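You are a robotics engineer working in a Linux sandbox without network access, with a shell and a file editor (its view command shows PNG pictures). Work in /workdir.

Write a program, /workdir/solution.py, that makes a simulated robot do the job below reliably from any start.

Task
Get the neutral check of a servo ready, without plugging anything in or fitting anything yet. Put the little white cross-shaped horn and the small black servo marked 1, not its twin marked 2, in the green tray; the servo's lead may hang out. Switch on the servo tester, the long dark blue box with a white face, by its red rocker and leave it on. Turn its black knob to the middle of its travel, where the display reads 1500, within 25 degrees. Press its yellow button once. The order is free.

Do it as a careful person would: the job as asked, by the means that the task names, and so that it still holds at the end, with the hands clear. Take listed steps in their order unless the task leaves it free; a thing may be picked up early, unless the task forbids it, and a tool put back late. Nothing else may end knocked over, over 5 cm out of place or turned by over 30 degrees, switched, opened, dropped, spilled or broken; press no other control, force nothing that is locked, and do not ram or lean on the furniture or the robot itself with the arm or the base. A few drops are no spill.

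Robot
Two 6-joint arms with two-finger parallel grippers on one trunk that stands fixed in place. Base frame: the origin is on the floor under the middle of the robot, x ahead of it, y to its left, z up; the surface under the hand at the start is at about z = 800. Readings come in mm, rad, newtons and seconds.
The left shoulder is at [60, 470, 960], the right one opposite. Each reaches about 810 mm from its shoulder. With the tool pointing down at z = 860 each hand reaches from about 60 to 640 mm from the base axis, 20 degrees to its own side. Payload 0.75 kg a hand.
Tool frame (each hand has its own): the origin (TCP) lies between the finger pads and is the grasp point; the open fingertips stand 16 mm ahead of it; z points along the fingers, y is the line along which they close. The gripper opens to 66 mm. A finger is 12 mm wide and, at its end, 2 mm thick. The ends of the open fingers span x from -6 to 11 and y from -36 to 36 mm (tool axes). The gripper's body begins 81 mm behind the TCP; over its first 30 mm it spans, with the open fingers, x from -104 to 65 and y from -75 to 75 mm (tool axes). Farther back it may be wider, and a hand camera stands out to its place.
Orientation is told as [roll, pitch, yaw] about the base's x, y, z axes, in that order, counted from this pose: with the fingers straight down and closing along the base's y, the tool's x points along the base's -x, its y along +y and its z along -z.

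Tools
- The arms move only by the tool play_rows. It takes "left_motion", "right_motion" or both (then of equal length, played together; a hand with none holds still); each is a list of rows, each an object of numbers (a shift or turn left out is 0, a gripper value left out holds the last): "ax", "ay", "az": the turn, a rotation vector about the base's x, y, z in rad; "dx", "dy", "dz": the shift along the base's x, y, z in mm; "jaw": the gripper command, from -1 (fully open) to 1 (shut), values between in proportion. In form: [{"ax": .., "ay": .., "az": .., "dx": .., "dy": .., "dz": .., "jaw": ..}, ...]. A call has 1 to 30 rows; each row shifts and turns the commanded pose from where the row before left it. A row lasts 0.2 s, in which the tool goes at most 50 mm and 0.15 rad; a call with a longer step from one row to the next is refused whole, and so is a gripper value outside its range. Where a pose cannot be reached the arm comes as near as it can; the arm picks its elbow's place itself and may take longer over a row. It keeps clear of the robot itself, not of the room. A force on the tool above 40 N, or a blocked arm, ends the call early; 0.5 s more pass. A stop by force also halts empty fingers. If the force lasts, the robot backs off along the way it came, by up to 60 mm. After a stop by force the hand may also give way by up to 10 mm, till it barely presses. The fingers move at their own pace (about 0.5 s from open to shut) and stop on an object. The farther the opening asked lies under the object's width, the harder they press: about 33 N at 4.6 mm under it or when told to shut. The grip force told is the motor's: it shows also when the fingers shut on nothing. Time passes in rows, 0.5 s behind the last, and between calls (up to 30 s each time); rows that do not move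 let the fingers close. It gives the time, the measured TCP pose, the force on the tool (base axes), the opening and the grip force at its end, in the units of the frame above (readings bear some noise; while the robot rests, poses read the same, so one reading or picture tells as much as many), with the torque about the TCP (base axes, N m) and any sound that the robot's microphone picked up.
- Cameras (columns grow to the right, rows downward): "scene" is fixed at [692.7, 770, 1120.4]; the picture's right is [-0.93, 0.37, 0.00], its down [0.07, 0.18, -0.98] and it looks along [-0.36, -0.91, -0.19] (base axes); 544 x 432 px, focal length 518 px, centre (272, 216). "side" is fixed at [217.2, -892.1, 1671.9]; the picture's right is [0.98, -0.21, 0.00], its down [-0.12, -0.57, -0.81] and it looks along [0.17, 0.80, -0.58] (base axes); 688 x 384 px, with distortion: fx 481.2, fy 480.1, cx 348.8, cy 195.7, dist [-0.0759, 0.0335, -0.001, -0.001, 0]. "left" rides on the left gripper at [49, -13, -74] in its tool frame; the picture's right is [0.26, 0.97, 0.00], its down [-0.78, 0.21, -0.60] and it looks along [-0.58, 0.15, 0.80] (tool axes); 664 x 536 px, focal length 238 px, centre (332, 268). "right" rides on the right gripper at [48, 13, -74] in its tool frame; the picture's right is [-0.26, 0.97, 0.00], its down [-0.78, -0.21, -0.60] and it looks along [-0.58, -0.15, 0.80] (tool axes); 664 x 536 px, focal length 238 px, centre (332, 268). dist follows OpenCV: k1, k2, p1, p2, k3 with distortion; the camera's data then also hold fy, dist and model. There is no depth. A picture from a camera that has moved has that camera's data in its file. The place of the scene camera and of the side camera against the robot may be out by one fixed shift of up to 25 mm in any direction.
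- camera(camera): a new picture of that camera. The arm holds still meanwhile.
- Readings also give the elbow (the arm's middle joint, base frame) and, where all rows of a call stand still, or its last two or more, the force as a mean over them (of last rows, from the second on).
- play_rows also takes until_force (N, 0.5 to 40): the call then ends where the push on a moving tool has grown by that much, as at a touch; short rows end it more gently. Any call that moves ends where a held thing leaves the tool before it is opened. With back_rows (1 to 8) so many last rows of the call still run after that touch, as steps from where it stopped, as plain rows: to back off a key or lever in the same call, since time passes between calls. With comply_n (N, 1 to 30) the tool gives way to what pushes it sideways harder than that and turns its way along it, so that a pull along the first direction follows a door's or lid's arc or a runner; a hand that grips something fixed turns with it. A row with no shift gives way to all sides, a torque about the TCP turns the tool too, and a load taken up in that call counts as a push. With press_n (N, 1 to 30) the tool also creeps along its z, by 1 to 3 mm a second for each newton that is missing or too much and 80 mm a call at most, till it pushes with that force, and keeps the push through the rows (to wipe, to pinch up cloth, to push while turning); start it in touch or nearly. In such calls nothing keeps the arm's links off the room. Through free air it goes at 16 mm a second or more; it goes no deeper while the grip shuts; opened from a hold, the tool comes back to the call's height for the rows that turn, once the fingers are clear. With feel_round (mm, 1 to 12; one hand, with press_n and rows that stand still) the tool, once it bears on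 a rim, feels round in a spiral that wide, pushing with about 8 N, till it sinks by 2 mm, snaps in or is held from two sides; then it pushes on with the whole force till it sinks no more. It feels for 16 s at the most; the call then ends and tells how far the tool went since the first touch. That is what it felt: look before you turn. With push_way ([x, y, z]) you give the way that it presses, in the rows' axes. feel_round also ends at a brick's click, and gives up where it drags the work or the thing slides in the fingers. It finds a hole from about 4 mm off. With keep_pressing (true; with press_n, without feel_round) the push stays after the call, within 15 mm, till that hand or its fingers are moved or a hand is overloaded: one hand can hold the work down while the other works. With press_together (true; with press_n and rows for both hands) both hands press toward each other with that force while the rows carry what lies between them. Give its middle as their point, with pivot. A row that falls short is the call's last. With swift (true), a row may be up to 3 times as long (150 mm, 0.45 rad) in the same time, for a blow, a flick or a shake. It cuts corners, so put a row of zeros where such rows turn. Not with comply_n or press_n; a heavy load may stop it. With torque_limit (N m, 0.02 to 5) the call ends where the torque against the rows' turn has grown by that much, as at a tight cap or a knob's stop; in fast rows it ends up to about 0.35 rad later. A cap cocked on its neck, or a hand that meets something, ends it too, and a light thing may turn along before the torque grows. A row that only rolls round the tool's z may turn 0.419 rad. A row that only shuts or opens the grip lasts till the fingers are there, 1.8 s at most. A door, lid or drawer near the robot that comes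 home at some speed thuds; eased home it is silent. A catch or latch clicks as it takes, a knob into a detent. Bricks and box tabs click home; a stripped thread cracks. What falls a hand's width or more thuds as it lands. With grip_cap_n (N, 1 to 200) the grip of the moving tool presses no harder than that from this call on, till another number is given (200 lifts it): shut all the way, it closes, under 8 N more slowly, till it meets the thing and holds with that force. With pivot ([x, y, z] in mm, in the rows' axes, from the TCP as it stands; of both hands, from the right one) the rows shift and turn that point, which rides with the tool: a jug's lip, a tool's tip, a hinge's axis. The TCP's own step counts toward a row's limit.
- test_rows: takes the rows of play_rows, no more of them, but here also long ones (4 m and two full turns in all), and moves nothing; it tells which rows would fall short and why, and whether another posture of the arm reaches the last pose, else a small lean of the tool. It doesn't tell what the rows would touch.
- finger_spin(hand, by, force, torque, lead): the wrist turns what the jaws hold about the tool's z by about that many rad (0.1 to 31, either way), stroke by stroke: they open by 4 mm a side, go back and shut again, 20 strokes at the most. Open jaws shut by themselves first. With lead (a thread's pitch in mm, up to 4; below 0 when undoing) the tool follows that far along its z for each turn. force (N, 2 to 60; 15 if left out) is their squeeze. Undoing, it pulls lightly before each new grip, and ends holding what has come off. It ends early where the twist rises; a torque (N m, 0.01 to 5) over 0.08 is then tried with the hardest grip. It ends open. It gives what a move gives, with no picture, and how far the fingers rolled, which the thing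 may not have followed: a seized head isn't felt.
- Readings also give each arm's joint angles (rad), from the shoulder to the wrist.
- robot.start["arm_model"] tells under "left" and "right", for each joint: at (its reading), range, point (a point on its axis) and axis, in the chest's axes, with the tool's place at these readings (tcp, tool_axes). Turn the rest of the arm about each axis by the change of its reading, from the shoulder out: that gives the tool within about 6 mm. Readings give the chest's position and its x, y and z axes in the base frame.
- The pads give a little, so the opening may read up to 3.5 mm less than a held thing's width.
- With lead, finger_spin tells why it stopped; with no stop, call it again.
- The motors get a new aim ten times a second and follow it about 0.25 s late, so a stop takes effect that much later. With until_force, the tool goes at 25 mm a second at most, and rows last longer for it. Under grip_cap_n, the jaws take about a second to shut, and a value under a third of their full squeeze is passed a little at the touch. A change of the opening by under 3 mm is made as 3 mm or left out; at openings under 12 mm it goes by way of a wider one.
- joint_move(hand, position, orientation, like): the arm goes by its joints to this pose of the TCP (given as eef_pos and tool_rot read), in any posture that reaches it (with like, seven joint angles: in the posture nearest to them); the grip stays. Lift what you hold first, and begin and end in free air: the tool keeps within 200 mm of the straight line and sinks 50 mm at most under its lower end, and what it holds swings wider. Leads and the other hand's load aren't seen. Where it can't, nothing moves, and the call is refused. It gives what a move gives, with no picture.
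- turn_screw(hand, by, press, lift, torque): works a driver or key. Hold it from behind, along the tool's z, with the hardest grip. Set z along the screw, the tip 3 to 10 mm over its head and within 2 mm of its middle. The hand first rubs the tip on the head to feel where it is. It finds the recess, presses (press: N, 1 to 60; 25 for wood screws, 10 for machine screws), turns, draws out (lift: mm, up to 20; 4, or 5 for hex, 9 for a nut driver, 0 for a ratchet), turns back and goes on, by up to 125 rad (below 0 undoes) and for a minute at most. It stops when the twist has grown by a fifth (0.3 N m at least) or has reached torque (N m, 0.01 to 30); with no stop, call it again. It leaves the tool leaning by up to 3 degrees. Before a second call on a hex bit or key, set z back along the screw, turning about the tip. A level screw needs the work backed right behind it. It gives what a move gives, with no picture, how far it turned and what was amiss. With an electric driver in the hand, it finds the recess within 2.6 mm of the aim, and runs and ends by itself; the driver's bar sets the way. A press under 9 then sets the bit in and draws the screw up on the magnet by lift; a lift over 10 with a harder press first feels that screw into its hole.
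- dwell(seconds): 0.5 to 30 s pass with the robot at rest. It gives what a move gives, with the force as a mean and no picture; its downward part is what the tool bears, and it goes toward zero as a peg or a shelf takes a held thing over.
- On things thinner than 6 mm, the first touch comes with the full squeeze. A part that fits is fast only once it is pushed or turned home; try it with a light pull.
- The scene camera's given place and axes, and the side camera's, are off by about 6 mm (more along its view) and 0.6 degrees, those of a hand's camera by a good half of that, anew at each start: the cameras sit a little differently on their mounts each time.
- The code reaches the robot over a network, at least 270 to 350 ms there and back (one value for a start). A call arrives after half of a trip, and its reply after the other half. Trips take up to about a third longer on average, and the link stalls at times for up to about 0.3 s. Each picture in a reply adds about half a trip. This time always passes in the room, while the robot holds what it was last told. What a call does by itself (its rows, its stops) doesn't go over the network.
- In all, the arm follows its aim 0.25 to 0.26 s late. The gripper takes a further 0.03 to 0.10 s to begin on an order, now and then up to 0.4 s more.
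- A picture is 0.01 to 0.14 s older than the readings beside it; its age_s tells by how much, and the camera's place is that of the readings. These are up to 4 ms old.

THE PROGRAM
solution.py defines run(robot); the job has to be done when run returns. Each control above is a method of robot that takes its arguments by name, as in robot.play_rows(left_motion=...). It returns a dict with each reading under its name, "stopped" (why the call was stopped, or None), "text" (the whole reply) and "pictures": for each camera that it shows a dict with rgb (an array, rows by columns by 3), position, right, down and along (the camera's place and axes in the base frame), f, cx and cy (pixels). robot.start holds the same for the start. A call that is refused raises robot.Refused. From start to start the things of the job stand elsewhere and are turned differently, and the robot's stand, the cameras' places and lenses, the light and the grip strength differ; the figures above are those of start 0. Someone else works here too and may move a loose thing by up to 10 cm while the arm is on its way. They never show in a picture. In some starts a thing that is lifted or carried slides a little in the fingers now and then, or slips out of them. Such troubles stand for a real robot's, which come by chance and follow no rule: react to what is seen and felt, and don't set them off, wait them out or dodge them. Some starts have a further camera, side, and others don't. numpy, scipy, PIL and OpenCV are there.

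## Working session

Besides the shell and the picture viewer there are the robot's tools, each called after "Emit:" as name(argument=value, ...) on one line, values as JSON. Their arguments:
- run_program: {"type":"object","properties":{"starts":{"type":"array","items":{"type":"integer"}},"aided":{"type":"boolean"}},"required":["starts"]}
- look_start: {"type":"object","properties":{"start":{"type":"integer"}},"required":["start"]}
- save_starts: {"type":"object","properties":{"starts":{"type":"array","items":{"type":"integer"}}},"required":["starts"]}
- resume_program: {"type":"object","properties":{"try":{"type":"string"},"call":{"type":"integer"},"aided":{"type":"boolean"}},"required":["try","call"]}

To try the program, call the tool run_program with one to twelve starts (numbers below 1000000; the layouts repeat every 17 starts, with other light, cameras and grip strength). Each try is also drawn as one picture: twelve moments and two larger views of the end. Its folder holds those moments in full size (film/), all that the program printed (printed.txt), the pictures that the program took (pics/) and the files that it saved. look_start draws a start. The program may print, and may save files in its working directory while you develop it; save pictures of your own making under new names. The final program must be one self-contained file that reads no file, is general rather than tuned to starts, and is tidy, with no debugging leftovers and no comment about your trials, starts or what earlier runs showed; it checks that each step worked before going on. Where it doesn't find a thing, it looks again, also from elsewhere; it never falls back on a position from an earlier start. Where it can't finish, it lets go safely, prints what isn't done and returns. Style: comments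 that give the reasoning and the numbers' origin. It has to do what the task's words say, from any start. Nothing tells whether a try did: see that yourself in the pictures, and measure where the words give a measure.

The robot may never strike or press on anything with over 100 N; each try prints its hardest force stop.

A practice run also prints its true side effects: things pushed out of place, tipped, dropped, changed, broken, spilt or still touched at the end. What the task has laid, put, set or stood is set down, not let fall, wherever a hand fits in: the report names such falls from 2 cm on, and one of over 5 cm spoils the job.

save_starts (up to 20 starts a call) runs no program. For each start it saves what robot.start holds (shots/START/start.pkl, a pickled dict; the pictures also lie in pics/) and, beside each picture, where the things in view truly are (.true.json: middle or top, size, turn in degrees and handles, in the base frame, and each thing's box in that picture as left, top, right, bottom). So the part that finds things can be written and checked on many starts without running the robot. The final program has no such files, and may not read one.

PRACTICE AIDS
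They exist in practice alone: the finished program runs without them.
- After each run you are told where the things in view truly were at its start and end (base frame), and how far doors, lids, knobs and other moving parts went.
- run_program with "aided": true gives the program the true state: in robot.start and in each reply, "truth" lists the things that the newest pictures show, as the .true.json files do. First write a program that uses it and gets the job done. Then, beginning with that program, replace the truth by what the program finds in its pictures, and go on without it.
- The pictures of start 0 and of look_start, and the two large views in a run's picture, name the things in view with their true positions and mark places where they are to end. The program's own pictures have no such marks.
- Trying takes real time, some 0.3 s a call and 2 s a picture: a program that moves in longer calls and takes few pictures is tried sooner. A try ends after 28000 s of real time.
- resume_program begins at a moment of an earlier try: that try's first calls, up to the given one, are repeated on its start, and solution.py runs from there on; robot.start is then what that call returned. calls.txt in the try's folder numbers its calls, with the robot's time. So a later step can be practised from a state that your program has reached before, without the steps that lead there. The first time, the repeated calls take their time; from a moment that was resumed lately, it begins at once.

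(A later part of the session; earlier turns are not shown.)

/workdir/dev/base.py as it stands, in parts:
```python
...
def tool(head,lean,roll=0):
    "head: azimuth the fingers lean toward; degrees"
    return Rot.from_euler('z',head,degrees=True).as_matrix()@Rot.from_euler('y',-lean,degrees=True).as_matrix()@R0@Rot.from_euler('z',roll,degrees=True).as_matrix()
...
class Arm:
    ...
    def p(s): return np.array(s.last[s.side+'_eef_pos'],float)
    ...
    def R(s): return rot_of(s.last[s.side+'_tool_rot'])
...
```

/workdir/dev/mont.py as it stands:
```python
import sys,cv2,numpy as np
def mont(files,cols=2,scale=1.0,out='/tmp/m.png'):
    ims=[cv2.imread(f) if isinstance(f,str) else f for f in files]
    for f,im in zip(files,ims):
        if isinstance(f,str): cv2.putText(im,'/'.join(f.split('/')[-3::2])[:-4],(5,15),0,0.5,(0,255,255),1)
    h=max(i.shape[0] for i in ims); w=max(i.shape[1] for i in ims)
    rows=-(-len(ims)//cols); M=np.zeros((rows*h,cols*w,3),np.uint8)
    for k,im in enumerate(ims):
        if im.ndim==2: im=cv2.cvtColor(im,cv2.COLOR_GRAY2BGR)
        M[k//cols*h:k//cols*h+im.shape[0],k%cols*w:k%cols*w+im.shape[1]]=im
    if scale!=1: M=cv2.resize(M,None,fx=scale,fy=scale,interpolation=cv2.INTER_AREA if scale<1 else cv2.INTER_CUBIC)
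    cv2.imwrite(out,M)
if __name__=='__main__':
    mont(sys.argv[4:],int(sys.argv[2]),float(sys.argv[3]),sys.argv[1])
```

```bash
mkdir -p /workdir/src; cd /workdir; cat > src/a_core.py <<'E'
import cv2
import numpy as np
from scipy.spatial.transform import Rotation

UP = np.array([0.0, 0.0, 1.0])
FINGERS_DOWN = np.diag([-1.0, 1.0, -1.0])   # tool axes at roll = pitch = yaw = 0


class Failed(Exception):
    """A step could not be done; the text says why."""


# --------------------------------------------------------------------------- geometry

def turn(vector):
    return Rotation.from_rotvec(vector).as_matrix()


def turn_between(start, end):
    """Rotation vector, in base axes, that takes one orientation to the other."""
    return Rotation.from_matrix(end @ start.T).as_rotvec()


def about_z(degrees):
    return turn(UP * np.radians(degrees))


def azimuth(vector):
    return float(np.degrees(np.arctan2(vector[1], vector[0])))


def wrap(degrees, period=360.0):
    return (degrees + period / 2) % period - period / 2


def unit(vectors):
    vectors = np.asarray(vectors, float)
    return vectors / np.maximum(np.linalg.norm(vectors, axis=-1, keepdims=True), 1e-9)


def attitude(heading, lean, roll=0.0):
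    """Tool axes with the fingers leaning from straight down toward a heading, then rolled."""
    return about_z(heading) @ turn([0, -np.radians(lean), 0]) @ FINGERS_DOWN @ about_z(roll)


class Pose:
    """A rigid frame: its origin p and its axes, the columns of R."""

    def __init__(self, p, R=np.eye(3)):
        self.p, self.R = np.array(p, float), np.array(R, float)

    def __call__(self, points):
        return np.asarray(points, float) @ self.R.T + self.p

    def __matmul__(self, other):
        return Pose(self(other.p), self.R @ other.R)

    def inverse(self):
        return Pose(-self.p @ self.R, self.R.T)

    def shifted(self, shift):
        return Pose(self.p + shift, self.R)

    def levelled(self, z):
        return Pose([self.p[0], self.p[1], z], about_z(self.yaw))

    @property
    def yaw(self):
        return azimuth(self.R[:, 0])


# --------------------------------------------------------------------------- pictures

class View:
    """A hand camera's picture with the poses of the camera and of the tool that carries it."""

    def __init__(self, picture, tool, mount, gap):
        self.rgb = np.asarray(picture["rgb"], np.float32)
        self.f, self.centre = picture["f"], np.array([picture["cx"], picture["cy"]]) - 0.5
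        self.tool, self.mount, self.gap = tool, mount, gap
        self.free = np.ones(self.rgb.shape[:2], np.float32)

    @property
    def camera(self):
        return self.tool @ self.mount

    def project(self, points):
        local = self.camera.inverse()(points)
        depth = np.maximum(local[..., 2:], 1e-3)     # what lies behind lands far outside
        return np.clip(local[..., :2] / depth * self.f + self.centre, -1e4, 1e4)

    def on_plane(self, pixels, z):
        flat = (np.asarray(pixels, float) - self.centre) / self.f
        rays = np.concatenate([flat, np.ones_like(flat[..., :1])], -1) @ self.camera.R.T
        return self.camera.p + rays * (z - self.camera.p[2]) / np.minimum(rays[..., 2:], -1e-3)

    def sample(self, image, pixels):
        pixels = pixels.astype(np.float32)
        return cv2.remap(image, pixels[..., 0], pixels[..., 1], cv2.INTER_LINEAR)

    def sees(self, points):
        return self.sample(self.free, self.project(np.reshape(points, (1, -1, 3))))[0] > 0.99

    def plan(self, frame, half_x, half_y, step):
        """The frame's xy plane seen from above (columns: x, rows: y), and where it is in view."""
        x, y = np.meshgrid(grid(half_x, step), grid(half_y, step))
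        pixels = self.project(frame(np.dstack([x, y, 0 * x])))
        return self.sample(self.rgb, pixels), self.sample(self.free, pixels) > 0.99


def grid(half, step):
    count = int(round(half / step))
    return np.arange(-count, count + 1) * step


def blur(image, sigma):
    return cv2.GaussianBlur(image, (0, 0), sigma)


def line(a, b, bright, spacing=4.0, span=(0.05, 0.95)):
    """Points on a straight edge; each row holds place, direction and the way to the bright side."""
    a, b = np.array(a, float), np.array(b, float)
    count = max(2, int(np.linalg.norm(b - a) * (span[1] - span[0]) / spacing) + 1)
    return np.array([[a + (b - a) * s, unit(b - a), bright] for s in np.linspace(*span, count)])


def rectangle(x0, x1, y0, y1, z, outward, spacing=4.0):
    """Edge points of a level rectangle, bright outside (outward = 1) or inside (-1)."""
    return np.concatenate([line((x0, y0, z), (x0, y1, z), (-outward, 0, 0), spacing),
                           line((x1, y0, z), (x1, y1, z), (outward, 0, 0), spacing),
                           line((x0, y0, z), (x1, y0, z), (0, -outward, 0), spacing),
                           line((x0, y1, z), (x1, y1, z), (0, outward, 0), spacing)])


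def fit_edges(view, image, edges, guess, slack, reaches, masked=True):
    """Refine a model's pose until its edges lie on the picture's dark-to-bright steps.

    slack: how far the guess may be out (three shifts in mm, three turns in degrees, base axes).
    reaches: how many pixels to search to each side, round by round.
    Returns the pose, and for each edge point whether it is in view and whether it fits.
    """
    pose, moved = guess, np.zeros(6)
    prior = 1 / np.r_[slack[:3], np.radians(slack[3:])] ** 2
    for reach in reaches:
        points = pose(edges[:, 0])
        pixels = view.project(points)
        along = unit(view.project(points + 0.1 * edges[:, 1] @ pose.R.T) - pixels)
        normal = along[:, ::-1] * [1, -1]
        bright = view.project(points + 0.1 * edges[:, 2] @ pose.R.T) - pixels
        normal *= np.sign((normal * bright).sum(1))[:, None]
        offsets = grid(reach + 1, 0.25)
        track = pixels[:, None] + normal[:, None] * offsets[:, None]
        profile = view.sample(image, track)
        seen = view.sample(view.free, track).min(1) > 0.99 if masked else np.ones(len(edges), bool)
        # A step counts by its size against the local brightness, and more the nearer it lies.
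        steps = (profile[:, 8:] - profile[:, :-8]) / (profile.mean(1, keepdims=True) + 20)
        offsets = offsets[4:-4]
        best = (steps * np.exp(-0.25 * (offsets / reach) ** 2)).argmax(1)
        found = seen & (steps[np.arange(len(best)), best] > 0.06)
        target = pixels + normal * offsets[best, None]
        for _ in range(4):
            points = pose(edges[:, 0])
            pixels = view.project(points)
            miss = ((target - pixels) * normal).sum(1)
            slope = np.stack([((view.project(points + 0.01 * axis) - pixels) * normal).sum(1) * 100
                              for axis in np.eye(3)], 1)
            jacobian = np.c_[slope, np.cross(points - pose.p, slope)]
            # Cauchy weights; neighbouring points share their errors, hence a whole pixel of noise.
            weight = found / (1 + (miss / max(0.5, reach / 4)) ** 2) / max(1.0, reach / 4) ** 2
            change = np.linalg.solve(jacobian.T * weight @ jacobian + np.diag(prior),
                                     jacobian.T @ (weight * miss) - prior * moved)
            pose = Pose(pose.p + change[:3], turn(change[3:]) @ pose.R)
            moved += change
    return pose, seen, found & (np.abs(miss) < 1.0)


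# --------------------------------------------------------------------------- the fingers

# Middle of the fingertips' ends in the tool frame, from their outline in the hand cameras.
TIP = np.array([4.0, 0.0, 16.5])


def finger_edges(gap):
    """The outline of both fingertips (tool frame): back edge, end, and front edge."""
    edges = []
    for side in (-1, 1):
        def at(x, out, z):
            return x, side * (gap / 2 + out), z
        edges += [line(at(19.0, 9.8, -20), at(9.0, 2.1, 16.6), (1, 0, 0), 2, (0.2, 0.95)),
                  line(at(9.0, 0, 16.6), at(-0.7, 0, 16.6), (0, 0, 1), 0.7, (0.15, 0.85)),
                  line(at(-0.7, 0, 16.6), at(-11.7, 2.6, -20), (-1, 0, 0), 2.5, (0.05, 1.3))]
    return np.concatenate(edges)


def hide_gripper(view):
    """Mark what the fingers and the gripper's body cover, with a margin of 3 pixels."""
    hidden = np.zeros(view.free.shape, np.uint8)
    tip = [(9, 0, 16.6), (9, 2.1, 16.6), (-0.7, 0, 16.6), (-16, 3.6, -34), (19, 9.8, -20),
           (19, 2.6, -20)]
    root = [(19, 2, -20), (19, 10, -20), (27, 2, -27), (30, 18, -30), (32, 2, -42), (30, 40, -60),
            (-16, 3.6, -34), (-16, 4, -60), (20, 2, -60)]
    for side in (-1, 1):
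        for part in (tip, root):
            corners = [(x, side * (view.gap / 2 + out), z) for x, out, z in part]
            pixels = view.project(view.tool(corners)).astype(np.int32)
            cv2.fillConvexPoly(hidden, cv2.convexHull(pixels), 1)
    hidden[int(0.87 * len(hidden)):] = 1
    view.free = 1 - cv2.dilate(hidden, np.ones((7, 7), np.uint8)).astype(np.float32)


def fit_mount(view):
    """Where the camera truly sits against its own open fingers, and the share of outline that fits.

    The mount is out by some millimetres (most along the view) and by about half a degree.
    """
    image = blur(view.rgb.mean(2), 0.7)
    pose, _, fits = fit_edges(view, image, finger_edges(view.gap), view.tool,
                              [6, 6, 8, 0.4, 0.4, 0.4], [28, 20, 12, 6, 3, 2, 2], masked=False)
    return pose.inverse() @ view.camera, fits.mean()


def camera_pose(picture):
    return Pose(picture["position"], np.c_[picture["right"], picture["down"], picture["along"]])
E
cat > dev/lib.py <<'E'
import sys,pickle,glob,json,os
sys.path.insert(0,'/workdir/dev')
for f in sorted(glob.glob('/workdir/src/[a-x]_*.py')): exec(compile(open(f).read(),f,'exec'))
from mont import mont
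np.set_printoptions(suppress=True,linewidth=200,precision=2)
def rd_tool(rep,side): return Pose(rep[side+'_eef_pos'],Rotation.from_euler('xyz',rep[side+'_tool_rot']).as_matrix()@FINGERS_DOWN)
def ortho_R(P): return Pose(P.p,Rotation.from_matrix(P.R).as_matrix())
class Cal:
    def __init__(s,start,side):
        s.side=side; pic=start['pictures'][side]; tool=rd_tool(start,side)
        s.given=ortho_R(tool.inverse()@camera_pose(pic))
        s.mount,s.q=fit_mount(View(pic,tool,s.given,start[side+'_finger_gap']))
    def view(s,rep):
        pic=rep['pictures'][s.side]
        v=View(pic,ortho_R(camera_pose(pic))@s.given.inverse(),s.mount,rep[s.side+'_finger_gap']); hide_gripper(v); return v
def shot(i): return pickle.load(open(f'/workdir/shots/{i}/start.pkl','rb'))
def truth(i):
    d={}
    for c in ('scene','side','right','left'):
        f=f'/workdir/shots/{i}/pics/000_{c}.true.json'
        if os.path.exists(f):
            for t in json.load(open(f))['things']:
                if 'centre' in t: d[t['name']]=t
    return d
def bgr(a): return np.clip(a[...,::-1],0,255).astype('u1').copy()
def draw(v,pose,edges,seen=None,fits=None,s=2,box=None):
    im=cv2.resize(bgr(v.rgb*(0.6+0.4*v.free[...,None])),None,fx=s,fy=s,interpolation=cv2.INTER_CUBIC)
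    px=v.project(pose(edges[:,0]))
    for k,u in enumerate(px):
        c=(255,0,0) if seen is not None and not seen[k] else (0,255,0) if fits is None or fits[k] else (0,0,255)
        cv2.circle(im,tuple(np.round((u+.5)*s-.5).astype(int)),1,c,-1)
    if box:
        c=np.clip(np.median(px,0),box,[664-box[0],536-box[1]]).astype(int)
        im=im[(c[1]-box[1])*s:(c[1]+box[1])*s,(c[0]-box[0])*s:(c[0]+box[0])*s]
    return im
E
cat > dev/t7.py <<'E'
exec(open('/workdir/dev/lib.py').read())
ims=[]
for i in range(17):
    s=shot(i); o=[]
    for side in('left','right'):
        c=Cal(s,side); o.append((c.mount.p-c.given.p,round(c.q,2)))
        if i in(0,15): ims.append(draw(c.view(s),c.view(s).tool,finger_edges(66),s=1))
    print(i,o)
LOG=[l[4] for l in pickle.load(open('runs/002_start0/log.pkl','rb')) if l[0]=='pic']
c=Cal(shot(0),'left')
for r in LOG[1:3]: v=c.view(r); ims.append(draw(v,v.tool,finger_edges(v.gap),s=1))
for k,im in enumerate(ims): ims[k]=((im/255.)**.6*255).astype('u1')
mont(ims,3,0.7,'/tmp/a.png')
E
python3 dev/t7.py
```

```text
0 [(array([ 1.93,  1.54, -2.99]), np.float64(1.0)), (array([ 5.  , -0.84, -5.96]), np.float64(0.96))]
1 [(array([-0.69,  2.37,  2.31]), np.float64(0.99)), (array([ 1.11, -0.6 , -2.61]), np.float64(1.0))]
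2 [(array([ 1.02,  0.95, -4.21]), np.float64(0.97)), (array([-0.71, -1.57,  3.65]), np.float64(0.99))]
3 [(array([ 1.06,  4.36, -2.94]), np.float64(0.99)), (array([-2.25, -3.4 ,  3.24]), np.float64(0.99))]
4 [(array([ 3.52, -0.1 , -7.39]), np.float64(1.0)), (array([-2.39,  1.79,  3.63]), np.float64(0.99))]
5 [(array([-2.69,  2.6 ,  3.5 ]), np.float64(0.98)), (array([-2.14,  3.71,  2.22]), np.float64(0.97))]
6 [(array([-2.  ,  4.23, -1.2 ]), np.float64(1.0)), (array([-0.61,  4.61, -2.5 ]), np.float64(1.0))]
7 [(array([-1.84, -1.06, -2.07]), np.float64(0.99)), (array([-0.13,  2.23,  0.76]), np.float64(0.96))]
8 [(array([-3.41,  1.7 ,  2.8 ]), np.float64(1.0)), (array([ 5.37,  1.49, -5.74]), np.float64(0.98))]
9 [(array([ 9.04, -2.45, -7.45]), np.float64(0.96)), (array([ 0.86, -1.67,  2.18]), np.float64(0.98))]
10 [(array([1.08, 1.18, 3.11]), np.float64(0.92)), (array([ 0.73, -1.37, -0.49]), np.float64(0.99))]
11 [(array([-0.08, -2.13, -1.82]), np.float64(0.93)), (array([ 1.11, -5.  , -2.92]), np.float64(0.99))]
12 [(array([ 0.86, -0.58, -0.34]), np.float64(0.99)), (array([-3.4 ,  1.54,  1.21]), np.float64(0.98))]
13 [(array([ 4.3 , -1.34, -4.42]), np.float64(0.82)), (array([ 2.4,  1.7, -1.5]), np.float64(0.99))]
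14 [(array([-1.71, -0.31,  2.12]), np.float64(0.99)), (array([-0.66, -1.75, -1.43]), np.float64(0.98))]
15 [(array([-7.28,  3.95,  8.25]), np.float64(1.0)), (array([-4.04, -2.1 ,  7.19]), np.float64(1.0))]
16 [(array([-3.65,  4.65, 10.96]), np.float64(0.91)), (array([-1.14, -5.28,  2.76]), np.float64(0.99))]
```

View /tmp/a.png

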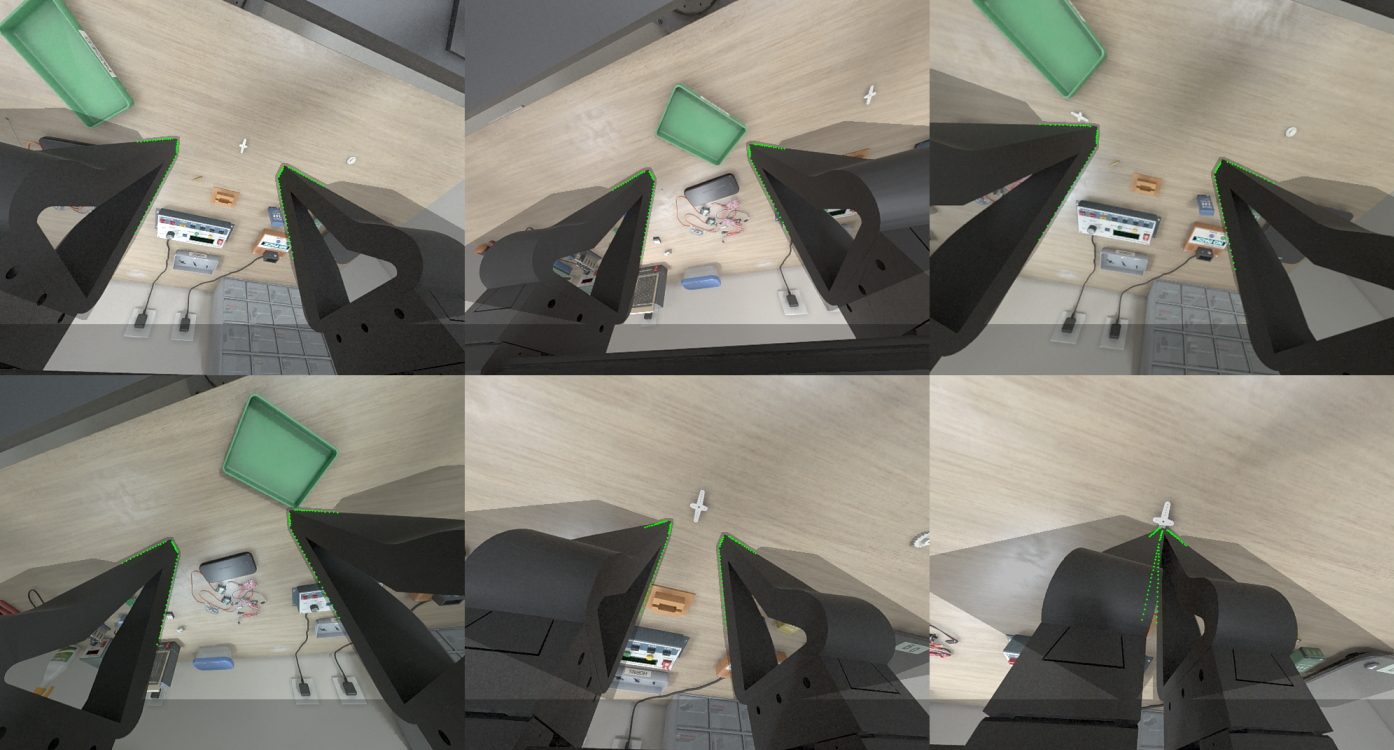

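```bash
cd /workdir; python3 - <<'E'
s=open('src/a_core.py').read()
s=s.replace("""    root = [(19, 2, -20), (19, 10, -20), (27, 2, -27), (30, 18, -30), (32, 2, -42), (30, 40, -60),
            (-16, 3.6, -34), (-16, 4, -60), (20, 2, -60)]""","""    root = [(19, 2, -20), (19, 10, -20), (25, 3, -28), (25, 16, -29), (27, 3, -38), (27, 20, -40),
            (20, 30, -60), (20, 2, -60), (-16, 3.6, -34), (-16, 4, -60)]""")
open('src/a_core.py','w').write(s)
E
cat > dev/t8.py <<'E'
exec(open('/workdir/dev/lib.py').read())
def ring(x,y,z,r,out,n=12):
    a=np.arange(n)*2*np.pi/n
    return np.array([[(x+r*np.cos(t),y+r*np.sin(t),z),(-np.sin(t),np.cos(t),0),(out*np.cos(t),out*np.sin(t),0)] for t in a])
def model(m):
    return np.concatenate([rectangle(-m[0],m[0],-m[1],m[1],0,-1,5),rectangle(m[2],m[3],m[4],m[5],0,1,5),rectangle(m[6],m[7],m[8],m[9],m[10],1,3),rectangle(m[11],m[12],m[13],m[14],m[15],1,3)])
m=np.array([48.5,98.5,-45,-19,-95.5,95.5, 9,35,-8,66,0.5, 2,27,75.5,92.5,0.5])
if __name__=='__main__':
  out={}
  for i in range(3):
    c=Cal(shot(i),'left'); k=truth(i)['pulse knob']['centre']; T=Pose([k[0]-17,k[1]+60,826])
    LOG=pickle.load(open(f'runs/003_start{i}/log.pkl','rb')); ims=[]; out[i]=[]
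    for n,l in enumerate(LOG):
        if l[0]!='pic': continue
        v=c.view(l[4]); E=model(m); img=blur(v.rgb.min(2),0.6)
        best=None
        for dx in(-15,0,15):
          for dy in (-12,0,12):
            r=fit_edges(v,img,E,T.shifted([dx,dy,0]),[20,20,12,5,5,5],[12,8,5,3,2,2])
            if best is None or r[2].sum()>best[2].sum(): best=r
        P,seen,fits=best
        true=T@P.inverse()@v.tool
        out[i].append((LOG[n-1][0],np.array(l[4]['left_joint angles']),v.tool.p,v.tool.R,true.p,true.R,P.p,P.R,fits.sum(),seen.sum()))
        if len(out[i])%4==1 or len(out[i])>49: print(i,LOG[n-1][0],'dp',true.p-v.tool.p,'dR',np.degrees(turn_between(v.tool.R,true.R)),fits.sum(),seen.sum())
        if len(out[i]) in(1,51,54,57): ims.append(draw(v,P,E,seen,fits,2,(170,130)))
    if i==0: mont(ims,2,1,'/tmp/a.png')
  pickle.dump(out,open('/tmp/err.pkl','wb'))
E
time python3 dev/t8.py
```

```text
0 go dp [-2.41 -0.5   1.46] dR [-1.48 -0.58  1.67] 257 263
0 j0 dp [-1.85 -1.65  2.51] dR [-1.27  0.04  1.72] 268 275
0 j0 dp [-2.42 -0.34  1.58] dR [-1.41 -0.4   1.68] 243 256
0 j1 dp [-1.8  -0.73  1.4 ] dR [-1.27 -0.37  1.8 ] 235 255
0 j1 dp [-2.41 -0.2   1.24] dR [-1.52 -0.68  1.65] 247 256
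0 j2 dp [-1.95 -0.64  1.17] dR [-1.36 -0.58  1.79] 257 273
0 j2 dp [-2.42 -0.54  1.56] dR [-1.44 -0.52  1.69] 250 257
0 j3 dp [-1.84 -0.64  1.92] dR [-1.4  -0.18  1.71] 265 276
0 j3 dp [-2.49 -0.3   1.2 ] dR [-1.52 -0.58  1.68] 238 256
0 j4 dp [-2.3  -0.24  1.  ] dR [-1.35 -0.68  1.79] 262 276
0 j4 dp [-2.5  -0.1   1.28] dR [-1.51 -0.63  1.67] 239 257
0 j5 dp [-2.42 -0.45  1.52] dR [-1.47 -0.47  1.7 ] 248 264
0 j5 dp [-2.69 -0.15  1.29] dR [-1.53 -0.63  1.66] 254 257
0 go dp [-2.25 -0.52  0.98] dR [-1.17 -0.69  1.85] 230 243
0 go dp [-2.11 -0.84  1.69] dR [-1.09 -0.46  1.92] 248 268
0 go dp [-1.19 -1.34  2.47] dR [-0.78 -0.11  1.85] 252 270
0 go dp [-1.26 -2.32  2.59] dR [-0.49 -0.07  2.14] 252 267
0 go dp [-1.58 -3.45  5.69] dR [-0.2   0.73  2.33] 194 199
0 go dp [-0.68 -2.97  3.47] dR [-0.38  0.24  2.19] 243 255
0 go dp [-0.57 -2.36  2.39] dR [-0.62  0.15  2.04] 243 249
0 go dp [-0.46 -2.16  4.58] dR [-0.81  0.68  2.01] 199 204
1 go dp [-1.07 -2.81 -3.25] dR [ 3.52 -0.5  -1.09] 250 260
1 j0 dp [-0.61 -3.01 -2.73] dR [ 3.67 -0.27 -1.1 ] 269 277
1 j0 dp [-1.46 -2.48 -3.47] dR [ 3.42 -0.58 -1.13] 247 258
1 j1 dp [-0.74 -2.56 -2.91] dR [ 3.47 -0.2  -1.38] 246 265
1 j1 dp [-1.14 -2.84 -3.19] dR [ 3.49 -0.51 -1.1 ] 252 258
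1 j2 dp [-0.83 -1.94 -3.2 ] dR [ 3.32 -0.41 -1.4 ] 251 268
1 j2 dp [-1.14 -2.73 -3.3 ] dR [ 3.39 -0.55 -1.13] 249 255
1 j3 dp [-1.62 -2.97 -4.05] dR [ 3.45 -0.38 -1.25] 261 276
1 j3 dp [-0.86 -2.91 -3.05] dR [ 3.49 -0.41 -1.11] 250 256
1 j4 dp [-0.9  -1.62 -2.88] dR [ 3.55 -0.41 -1.12] 264 275
1 j4 dp [-1.11 -2.92 -3.51] dR [ 3.49 -0.48 -1.16] 252 258
1 j5 dp [-1.09 -3.12 -3.03] dR [ 3.6  -0.34 -1.11] 251 259
1 j5 dp [-1.27 -3.   -3.33] dR [ 3.54 -0.53 -1.12] 250 258
1 go dp [-0.55 -0.82 -2.49] dR [ 3.61 -0.56 -1.02] 219 233
1 go dp [ 0.23 -0.44 -0.93] dR [ 3.5  -0.03 -1.14] 240 266
1 go dp [ 0.1  -1.6  -1.25] dR [ 3.98  0.01 -0.98] 248 264
1 go dp [ 0.18 -2.   -0.65] dR [ 4.12  0.13 -1.02] 253 264
1 go dp [-0.11 -3.18  0.64] dR [ 4.4   0.61 -0.75] 202 206
1 go dp [ 0.63 -2.31 -1.3 ] dR [ 4.19  0.16 -0.94] 242 250
1 go dp [ 0.9  -1.38 -1.58] dR [ 3.98  0.18 -1.13] 233 238
1 go dp [ 0.62 -1.06  0.67] dR [ 3.69  0.8  -1.27] 190 195
2 go dp [-0.79  4.02  1.3 ] dR [-1.81  0.42  1.35] 244 256
2 j0 dp [-0.14  3.54  1.4 ] dR [-1.71  0.66  1.31] 260 275
2 j0 dp [-0.7   3.82  1.48] dR [-1.76  0.39  1.34] 244 251
2 j1 dp [-0.56  3.97  0.86] dR [-1.75  0.41  1.51] 233 249
2 j1 dp [-1.01  3.97  0.75] dR [-1.88  0.25  1.3 ] 241 252
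2 j2 dp [-0.93  4.12  0.43] dR [-1.85  0.24  1.48] 248 267
2 j2 dp [-0.73  3.87  1.27] dR [-1.86  0.37  1.34] 240 254
2 j3 dp [-0.35  3.4   1.91] dR [-1.69  0.46  1.39] 266 276
2 j3 dp [-0.75  4.05  1.42] dR [-1.86  0.46  1.35] 246 253
2 j4 dp [-1.1   3.56  1.04] dR [-1.81  0.22  1.4 ] 258 272
2 j4 dp [-0.63  4.07  1.25] dR [-1.84  0.34  1.32] 252 254
2 j5 dp [-0.55  3.81  1.52] dR [-1.77  0.52  1.34] 255 260
2 j5 dp [-0.58  4.46  1.14] dR [-1.98  0.45  1.3 ] 241 253
2 go dp [-1.46  3.24  0.37] dR [-1.92  0.17  1.32] 226 240
2 go dp [-0.92  2.38  2.06] dR [-1.53  0.52  1.48] 246 266
2 go dp [-0.93  1.72  1.95] dR [-1.37  0.55  1.55] 258 272
2 go dp [-0.41  1.19  2.24] dR [-1.26  0.74  1.6 ] 245 259
2 go dp [-0.39  1.72  4.67] dR [-1.49  1.48  1.52] 193 199
2 go dp [0.35 1.35 2.36] dR [-1.25  0.88  1.62] 240 251
2 go dp [0.34 0.3  2.65] dR [-0.96  1.    1.83] 233 239
2 go dp [0.61 1.58 3.97] dR [-1.41  1.39  1.49] 189 189
real	0m16.085s
user	0m15.886s
sys	0m0.310s
```

View /tmp/a.png

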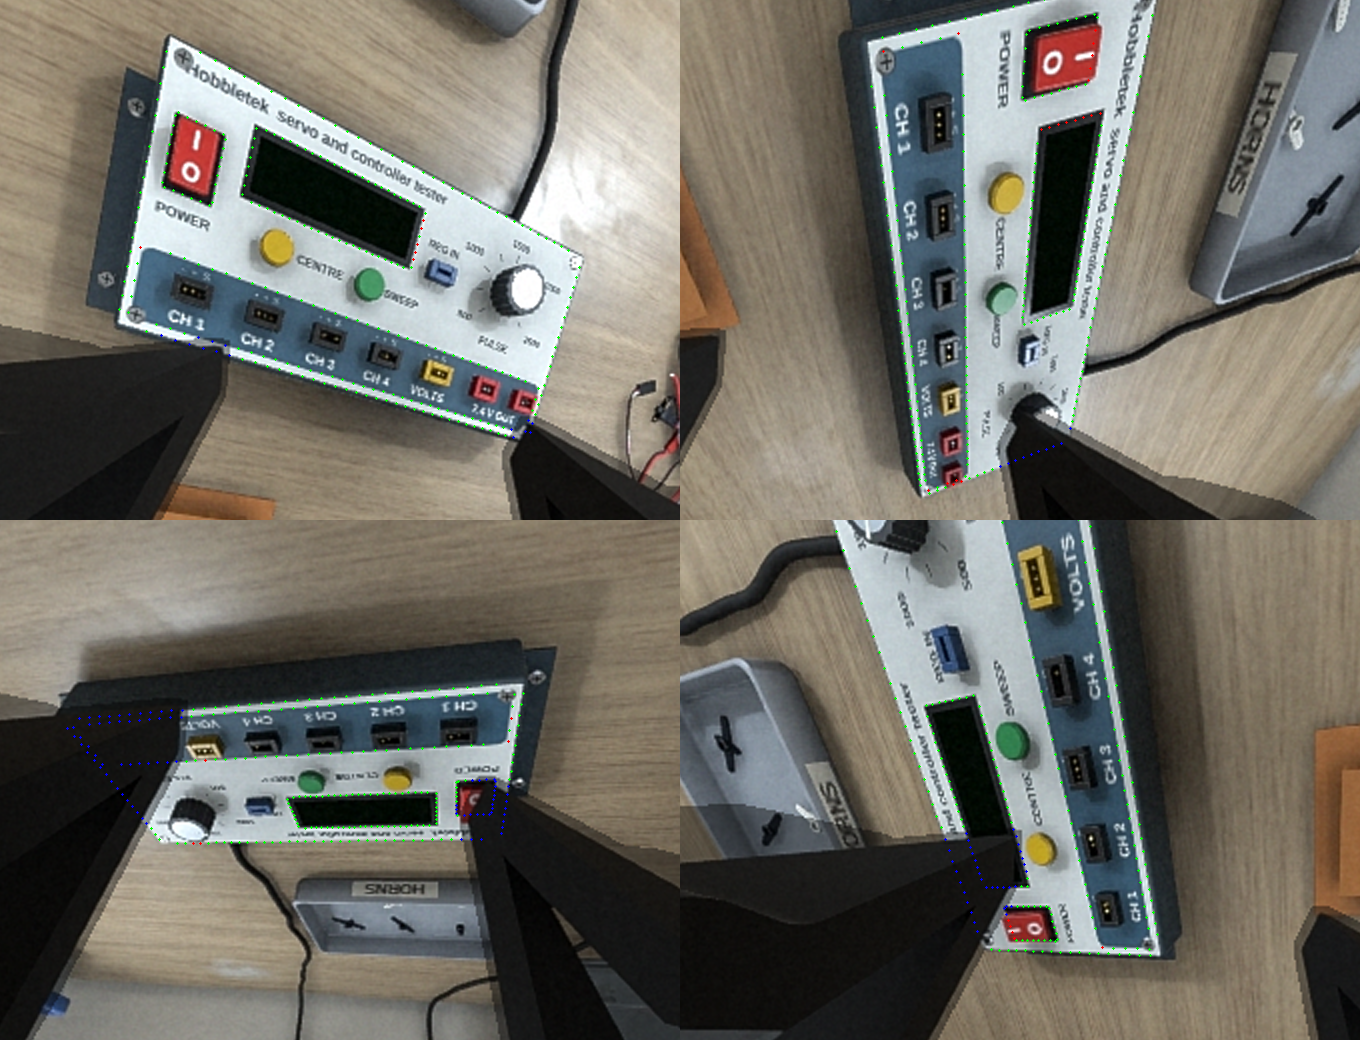

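```bash
cd /workdir; cat > src/b_arm.py <<'E'


# --------------------------------------------------------------------------- the arms

# Measured on the arm, joint by joint from the waist to the wrist's roll: how far a command must
# lead before the joint follows (rad), and how stiff the joint is (N m per rad).
DEAD_BAND = np.array([0.003, 0.022, 0.009, 0.005, 0.008, 0.008])
STIFFNESS = np.array([43.0, 100.0, 220.0, 78.0, 37.0, 10.0])
FULL_GAP = 66.0


class Arm:
    """One arm with its camera.

    The joints are soft and stick, so each move is planned in joint angles, given the lead that
    friction and weight ask for, and only then turned into rows. Poses passed in and out are true
    ones: the motors' reading plus the error (twist, offset) last measured in a picture.
    """

    def __init__(self, robot, side):
        self.robot, self.side = robot, side
        self.reading = robot.start
        model = robot.start["arm_model"][side]
        points = np.array(model["point"]) + robot.start["chest position"]
        self.shoulder, elbow, wrist = points[1], points[3], points[5]
        self.upper = np.linalg.norm(elbow - self.shoulder)
        self.fore = np.linalg.norm(wrist - elbow)
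        self.hand = np.linalg.norm(np.array(model["tcp"]) - model["point"][5])
        self.crook = np.arccos((elbow - self.shoulder)[2] / self.upper) - model["at"][1]
        self.mirror = np.array([-1, 1, 1, -1, 1, -1]) if side == "left" else np.ones(6)
        self.command = self.joints                # where the rows so far have led
        self.sag = np.zeros(6)                    # command less angle, friction aside
        self.twist, self.offset = np.eye(3), np.zeros(3)
        self.jaw = -1.0
        self.told_mount = self.read_pose.inverse() @ camera_pose(robot.start["pictures"][side])
        self.told_mount.R = Rotation.from_matrix(self.told_mount.R).as_matrix()
        self.mount, self.mount_fit = self.told_mount, 0.0

    # ---- readings

    @property
    def joints(self):
        return np.delete(self.reading[self.side + "_joint angles"], 2) * self.mirror

    @property
    def read_pose(self):
        rotation = Rotation.from_euler("xyz", self.reading[self.side + "_tool_rot"]).as_matrix()
        return Pose(self.reading[self.side + "_eef_pos"], rotation @ FINGERS_DOWN)

    @property
    def pose(self):
        return self.corrected(self.read_pose)

    @property
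    def tip(self):
        return self.pose(TIP)

    @property
    def gap(self):
        return self.reading[self.side + "_finger_gap"]

    def corrected(self, read):
        return Pose(read.p + self.offset, self.twist @ read.R)

    def heading(self, point):
        return azimuth(np.asarray(point) - self.shoulder)

    # ---- kinematics

    def chain(self, q):
        """The tool's pose at these joint angles, with each joint's place and axis."""
        waist = turn(UP * q[0])
        fore = waist @ turn([0, q[1] + q[2], 0])
        rolled = fore @ turn(UP * q[3])
        tool = rolled @ turn([0, q[4], 0]) @ turn(UP * q[5])
        elbow = self.shoulder + self.upper * (waist @ turn([0, q[1] + self.crook, 0]))[:, 2]
        wrist = elbow + self.fore * fore[:, 2]
        places = np.array([self.shoulder, self.shoulder, elbow, wrist, wrist, wrist])
        axes = np.array([UP, waist[:, 1], waist[:, 1], fore[:, 2], rolled[:, 1], tool[:, 2]])
        return Pose(wrist + self.hand * tool[:, 2], tool), places, axes

    def solve(self, pose, spare=6.0):
        """Joint angles for a true pose (elbow up), or None if it is out of comfortable reach.

        spare: mm kept from the stretched arm, where friction would read as a great force.
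        """
        tool = self.twist.T @ pose.R
        reach = pose.p - self.offset - self.hand * tool[:, 2] - self.shoulder
        length = np.linalg.norm(reach)
        if not 170 < length < self.upper + self.fore - spare:
            return None
        rise = np.arccos((self.upper ** 2 + length ** 2 - self.fore ** 2) / (2 * self.upper * length))
        fall = np.arccos((self.fore ** 2 + length ** 2 - self.upper ** 2) / (2 * self.fore * length))
        waist, slope = np.arctan2(reach[1], reach[0]), np.arccos(reach[2] / length)
        shoulder = slope - rise - self.crook
        wrist = (turn(UP * waist) @ turn([0, slope + fall, 0])).T @ tool
        q = np.array([waist, shoulder, slope + fall - shoulder, np.arctan2(wrist[1, 2], wrist[0, 2]),
                      np.arccos(wrist[2, 2]), np.arctan2(wrist[2, 1], -wrist[2, 0])])
        # The joints' ranges less a margin, and a wrist that is neither straight nor flipped.
        fine = shoulder < 1.18 and abs(q[3]) < 1.7 and 0.15 < q[4] < 2.1 and abs(q[5]) < 2.98
        return q if fine else None

    # ---- motion

    def play(self, goal, pace, jaw=None, rest=1, **options):
        """Lead the command to these joint angles at about pace mm a row, then rest some rows."""
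        start, end = self.chain(self.command)[0], self.chain(goal)[0]
        count = int(max(np.linalg.norm(end.p - start.p) / pace, np.abs(goal - self.command).max() / 0.12)) + 1
        while True:
            path = [self.chain(q)[0] for q in np.linspace(self.command, goal, count + 1)]
            steps = np.array([np.r_[b.p - a.p, turn_between(a.R, b.R)] for a, b in zip(path, path[1:])])
            if (np.linalg.norm(steps.reshape(-1, 2, 3), axis=2) < [48, 0.14]).all():
                break
            count += 1 + count // 8
        self.jaw = self.jaw if jaw is None else jaw
        rows = [dict(zip(("dx", "dy", "dz", "ax", "ay", "az"), map(float, step)), jaw=self.jaw)
                for step in np.vstack([steps, np.zeros((rest, 6))])]
        self.command = goal
        for first in range(0, len(rows), 30):
            self.reading = self.robot.play_rows(**{self.side + "_motion": rows[first:first + 30]}, **options)
            if self.reading["stopped"]:
                self.command = self.joints + self.sag
                return False
        return True

    def move(self, pose, pace=40.0, jaw=None):
        """One move to a true pose. Tells whether it ran to its end."""
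        goal = self.solve(pose)
        if goal is None:
            raise Failed(f"the {self.side} hand cannot reach {pose.p.round()}")
        before = self.joints
        way = np.sign(goal - before) * (np.abs(goal - before) > 0.001)
        done = self.play(np.where(way == 0, self.command, goal + self.sag + way * DEAD_BAND), pace, jaw)
        if done:
            # A joint that has moved trails by its dead band; the rest of its lead is sag.
            # One that stuck shows only that the sag is greater than was thought.
            lead, moved = self.command - self.joints, self.joints - before
            sure = np.abs(moved) > 0.004
            self.sag = np.where(sure, lead - np.sign(moved) * DEAD_BAND,
                                np.clip(self.sag, lead - DEAD_BAND, lead + DEAD_BAND))
        return done

    def settle(self, pose, within=1.5, pace=20.0, tries=5):
        """Move, and correct until the fingertips are that near. Returns what is left, in mm."""
        for _ in range(tries):
            self.move(pose, pace)
            miss = np.linalg.norm(self.tip - pose(TIP))
            if miss < within:
                break
        return miss

    # ---- camera

    def look(self, picture=None):
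        picture = picture or self.robot.camera(camera=self.side)["pictures"][self.side]
        told = camera_pose(picture)
        told.R = Rotation.from_matrix(told.R).as_matrix()
        view = View(picture, self.corrected(told @ self.told_mount.inverse()), self.mount, self.gap)
        if self.mount_fit < 0.9 and self.gap > FULL_GAP - 2:
            mount, fit = fit_mount(view)
            if fit > max(self.mount_fit, 0.6):
                view.mount, self.mount, self.mount_fit = mount, mount, fit
        hide_gripper(view)
        return view

    def learn(self, view, seen, true):
        """Update the reading's error from a thing that the view put at one pose and is at another."""
        tool = true @ seen.inverse() @ view.tool
        self.twist = tool.R @ view.tool.R.T @ self.twist
        self.offset = self.offset + tool.p - view.tool.p
        view.tool = tool


def tips_at(point, rotation):
    """The tool pose that has the fingertips' middle at this point."""
    return Pose(np.asarray(point) - rotation @ TIP, rotation)
E
cat > dev/rec.py <<'E'

import pickle as _pk
class Rec:
    """dev only: records every call"""
    def __init__(s,robot):
        s.r=robot; s.log=[]; s.start=robot.start; s.Refused=robot.Refused; s.last=robot.start; s.f=open('notes.txt','w')
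    def __getattr__(s,name):
        def call(**kw):
            rep=getattr(s.r,name)(**kw)
            s.last={**{k:v for k,v in s.last.items() if k not in('pictures','truth','arm_model')},**rep}
            s.log.append((name,kw,s.last))
            if rep.get('stopped'): s.note('STOPPED',len(s.log),rep['stopped'])
            for l in rep['text'].split('\n'):
                if 'sound' in l or 'heard' in l: s.note('SOUND',len(s.log),l)
            return rep
        return call
    def note(s,*a): print(f'[{len(s.log)}]',*a,file=s.f,flush=True)
    def save(s): _pk.dump((s.start,s.log),open('log.pkl','wb'))
def thing(rep,name):
    return [x for x in rep['truth'] if x['name']==name and 'centre' in x][0]
np.set_printoptions(suppress=True,linewidth=200,precision=1)
E
cat > dev/ex3.py <<'E'
def run(robot):
    r=Rec(robot)
    try:
        L=Arm(r,'left'); L.look(r.start['pictures']['left'])
        r.note('fk',L.chain(L.joints)[0].p-L.read_pose.p,np.degrees(turn_between(L.chain(L.joints)[0].R,L.read_pose.R)),(L.solve(L.pose)-L.joints)*1000)
        def go(p,R,n=1,pace=30):
            T=tips_at(p,R)
            for k in range(n):
                L.move(T,pace); r.note('miss',L.tip-T(TIP),np.degrees(turn_between(T.R,L.pose.R)),'sag',L.sag*1000,'F',L.reading['left_force'])
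        R=attitude(0,0); p=np.array([400,300,900.])
        go(p,R,3); go(p+[0,0,-40],R,2); go(p+[5,0,-50],R,2); go(p+[0,5,-45],R,2); go(p+[0,0,-70],R,2)
        L.move(tips_at(p+[0,0,-80],R),jaw=1)
        for z in (812,806,802,798,794): go([400,300,z],R)
        q0=L.command.copy(); T,pl,ax=L.chain(L.joints)
        for F in (2,4,8,12,16):
            tau=(np.cross(ax,T(TIP)-pl)@[0,0,-F])/1000
            L.play(q0+tau/STIFFNESS,20,rest=3); r.note('F',F,'tip',L.tip,'lead',(L.command-L.joints)*1000,L.reading['left_force'],L.reading['left_torque'],'tau',tau*10)
        L.play(q0,20)
        go(p,R)
        knob=np.array(thing(r.start,'pulse knob')['centre'])
        p=np.array([600,knob[1]+70,930]); h=L.heading(p)
        go(p,attitude(h,25),3); p=knob+[-30,20,70]; h=L.heading(p); go(p,attitude(h,55),3); L.look()
        L.move(tips_at(p,attitude(h,55)),jaw=-0.5)
        go(p+[10,-8,-25],attitude(h,55),3); L.look();go(p+[20,-14,-45],attitude(h,55),3); L.look()
        go(p+[20,-14,-25],attitude(h+18,55),2); L.look(); go(p+[20,-14,-25],attitude(h-18,55),2); L.look(); r.camera(camera='scene'); r.camera(camera='side')
    finally: r.save()
E
cat src/a_core.py src/b_arm.py dev/rec.py dev/ex3.py > solution.py
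```

```text
(no output)
```

Emit:
run_program(starts=[0], aided=true)

```text
start 0: the program ran to its end; ended at 67 s after 48 calls; force stops 1, the hardest at 43 N; side effects: none; picture: runs/004_start0/film.png
truly, at the start (base frame, mm): cross servo horn middle [388.0, 211.0, 802.0], turned 4.0 degrees; passed parts tray top [345.0, -86.0, 803.0], turned -140.0 degrees; number one micro servo middle [637.0, -150.0, 806.0], turned -40.0 degrees; passed parts tray middle [345.0, -86.0, 811.0], turned -140.0 degrees; tester power switch middle [684.0, 239.0, 830.0], turned to -0.0 degrees (shut 0.0, open 24.0); pulse knob middle [687.0, 95.0, 833.0], turned to 67.5 degrees (shut 0.0, open 270.0); centre button middle [666.0, 205.0, 830.0], slid to -0.0 (shut 0.0, open 2.0); brass standoff middle [497.0, 133.0, 802.0], turned -50.0 degrees; servo holder middle [535.0, 210.0, 808.0], turned -90.0 degrees; power bank middle [511.0, -113.0, 807.0], turned -85.0 degrees; battery pack middle [535.0, 350.0, 829.0], turned -80.0 degrees; cable tie middle [516.0, -235.0, 802.0], turned 91.0 degrees; small nylon gear middle [350.0, 450.0, 804.0], turned -90.0 degrees; motor wire middle [577.0, -109.0, 804.0]; big speed controller middle [585.0, -71.0, 805.0], turned -63.0 degrees; battery pack middle [508.0, 408.0, 807.0], turned -104.0 degrees
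truly, at the end (base frame, mm): cross servo horn middle [388.0, 211.0, 802.0], turned 4.0 degrees; passed parts tray top [345.0, -86.0, 803.0], turned -140.0 degrees; number one micro servo middle [637.0, -150.0, 806.0], turned -40.0 degrees; passed parts tray middle [345.0, -86.0, 811.0], turned -140.0 degrees; tester power switch middle [684.0, 239.0, 830.0], turned to -0.0 degrees (shut 0.0, open 24.0); pulse knob middle [687.0, 95.0, 833.0], turned to 67.5 degrees (shut 0.0, open 270.0); centre button middle [666.0, 205.0, 830.0], slid to -0.0 (shut 0.0, open 2.0); sweep button middle [666.0, 165.0, 830.0], slid to -0.0 (shut 0.0, open 2.0); big controller signal plug middle [677.0, -46.0, 801.0], turned 27.0 degrees; servo holder middle [535.0, 210.0, 808.0], turned -90.0 degrees; big controller power switch middle [667.0, -61.0, 803.0], slid to 0.0 (shut 0.0, open 3.0); brass standoff middle [497.0, 133.0, 802.0], turned -50.0 degrees; slide switch middle [665.0, -71.0, 803.0], turned 70.0 degrees; motor wire middle [670.0, -74.0, 805.0]; motor wire middle [676.0, -75.0, 806.0]; battery wire middle [702.0, -75.0, 807.0]
truly, parts that move: tester power switch turns from 0 (shut) to 24 (open) degrees: -0 at the start, -0 to -0 on the way, -0 at the end; pulse knob turns from 0 (shut) to 270 (open) degrees: 67.5 at the start, 67.5 to 67.5 on the way, 67.5 at the end; centre button slides from 0 (shut) to 2 (open) mm: -0 at the start, -0 to -0 on the way, -0 at the end; sweep button slides from 0 (shut) to 2 (open) mm: -0 at the start, -0 to -0 on the way, -0 at the end; big controller power switch slides from 0 (shut) to 3 (open) mm: 0 at the start, 0 to 0 on the way, 0 at the end
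```

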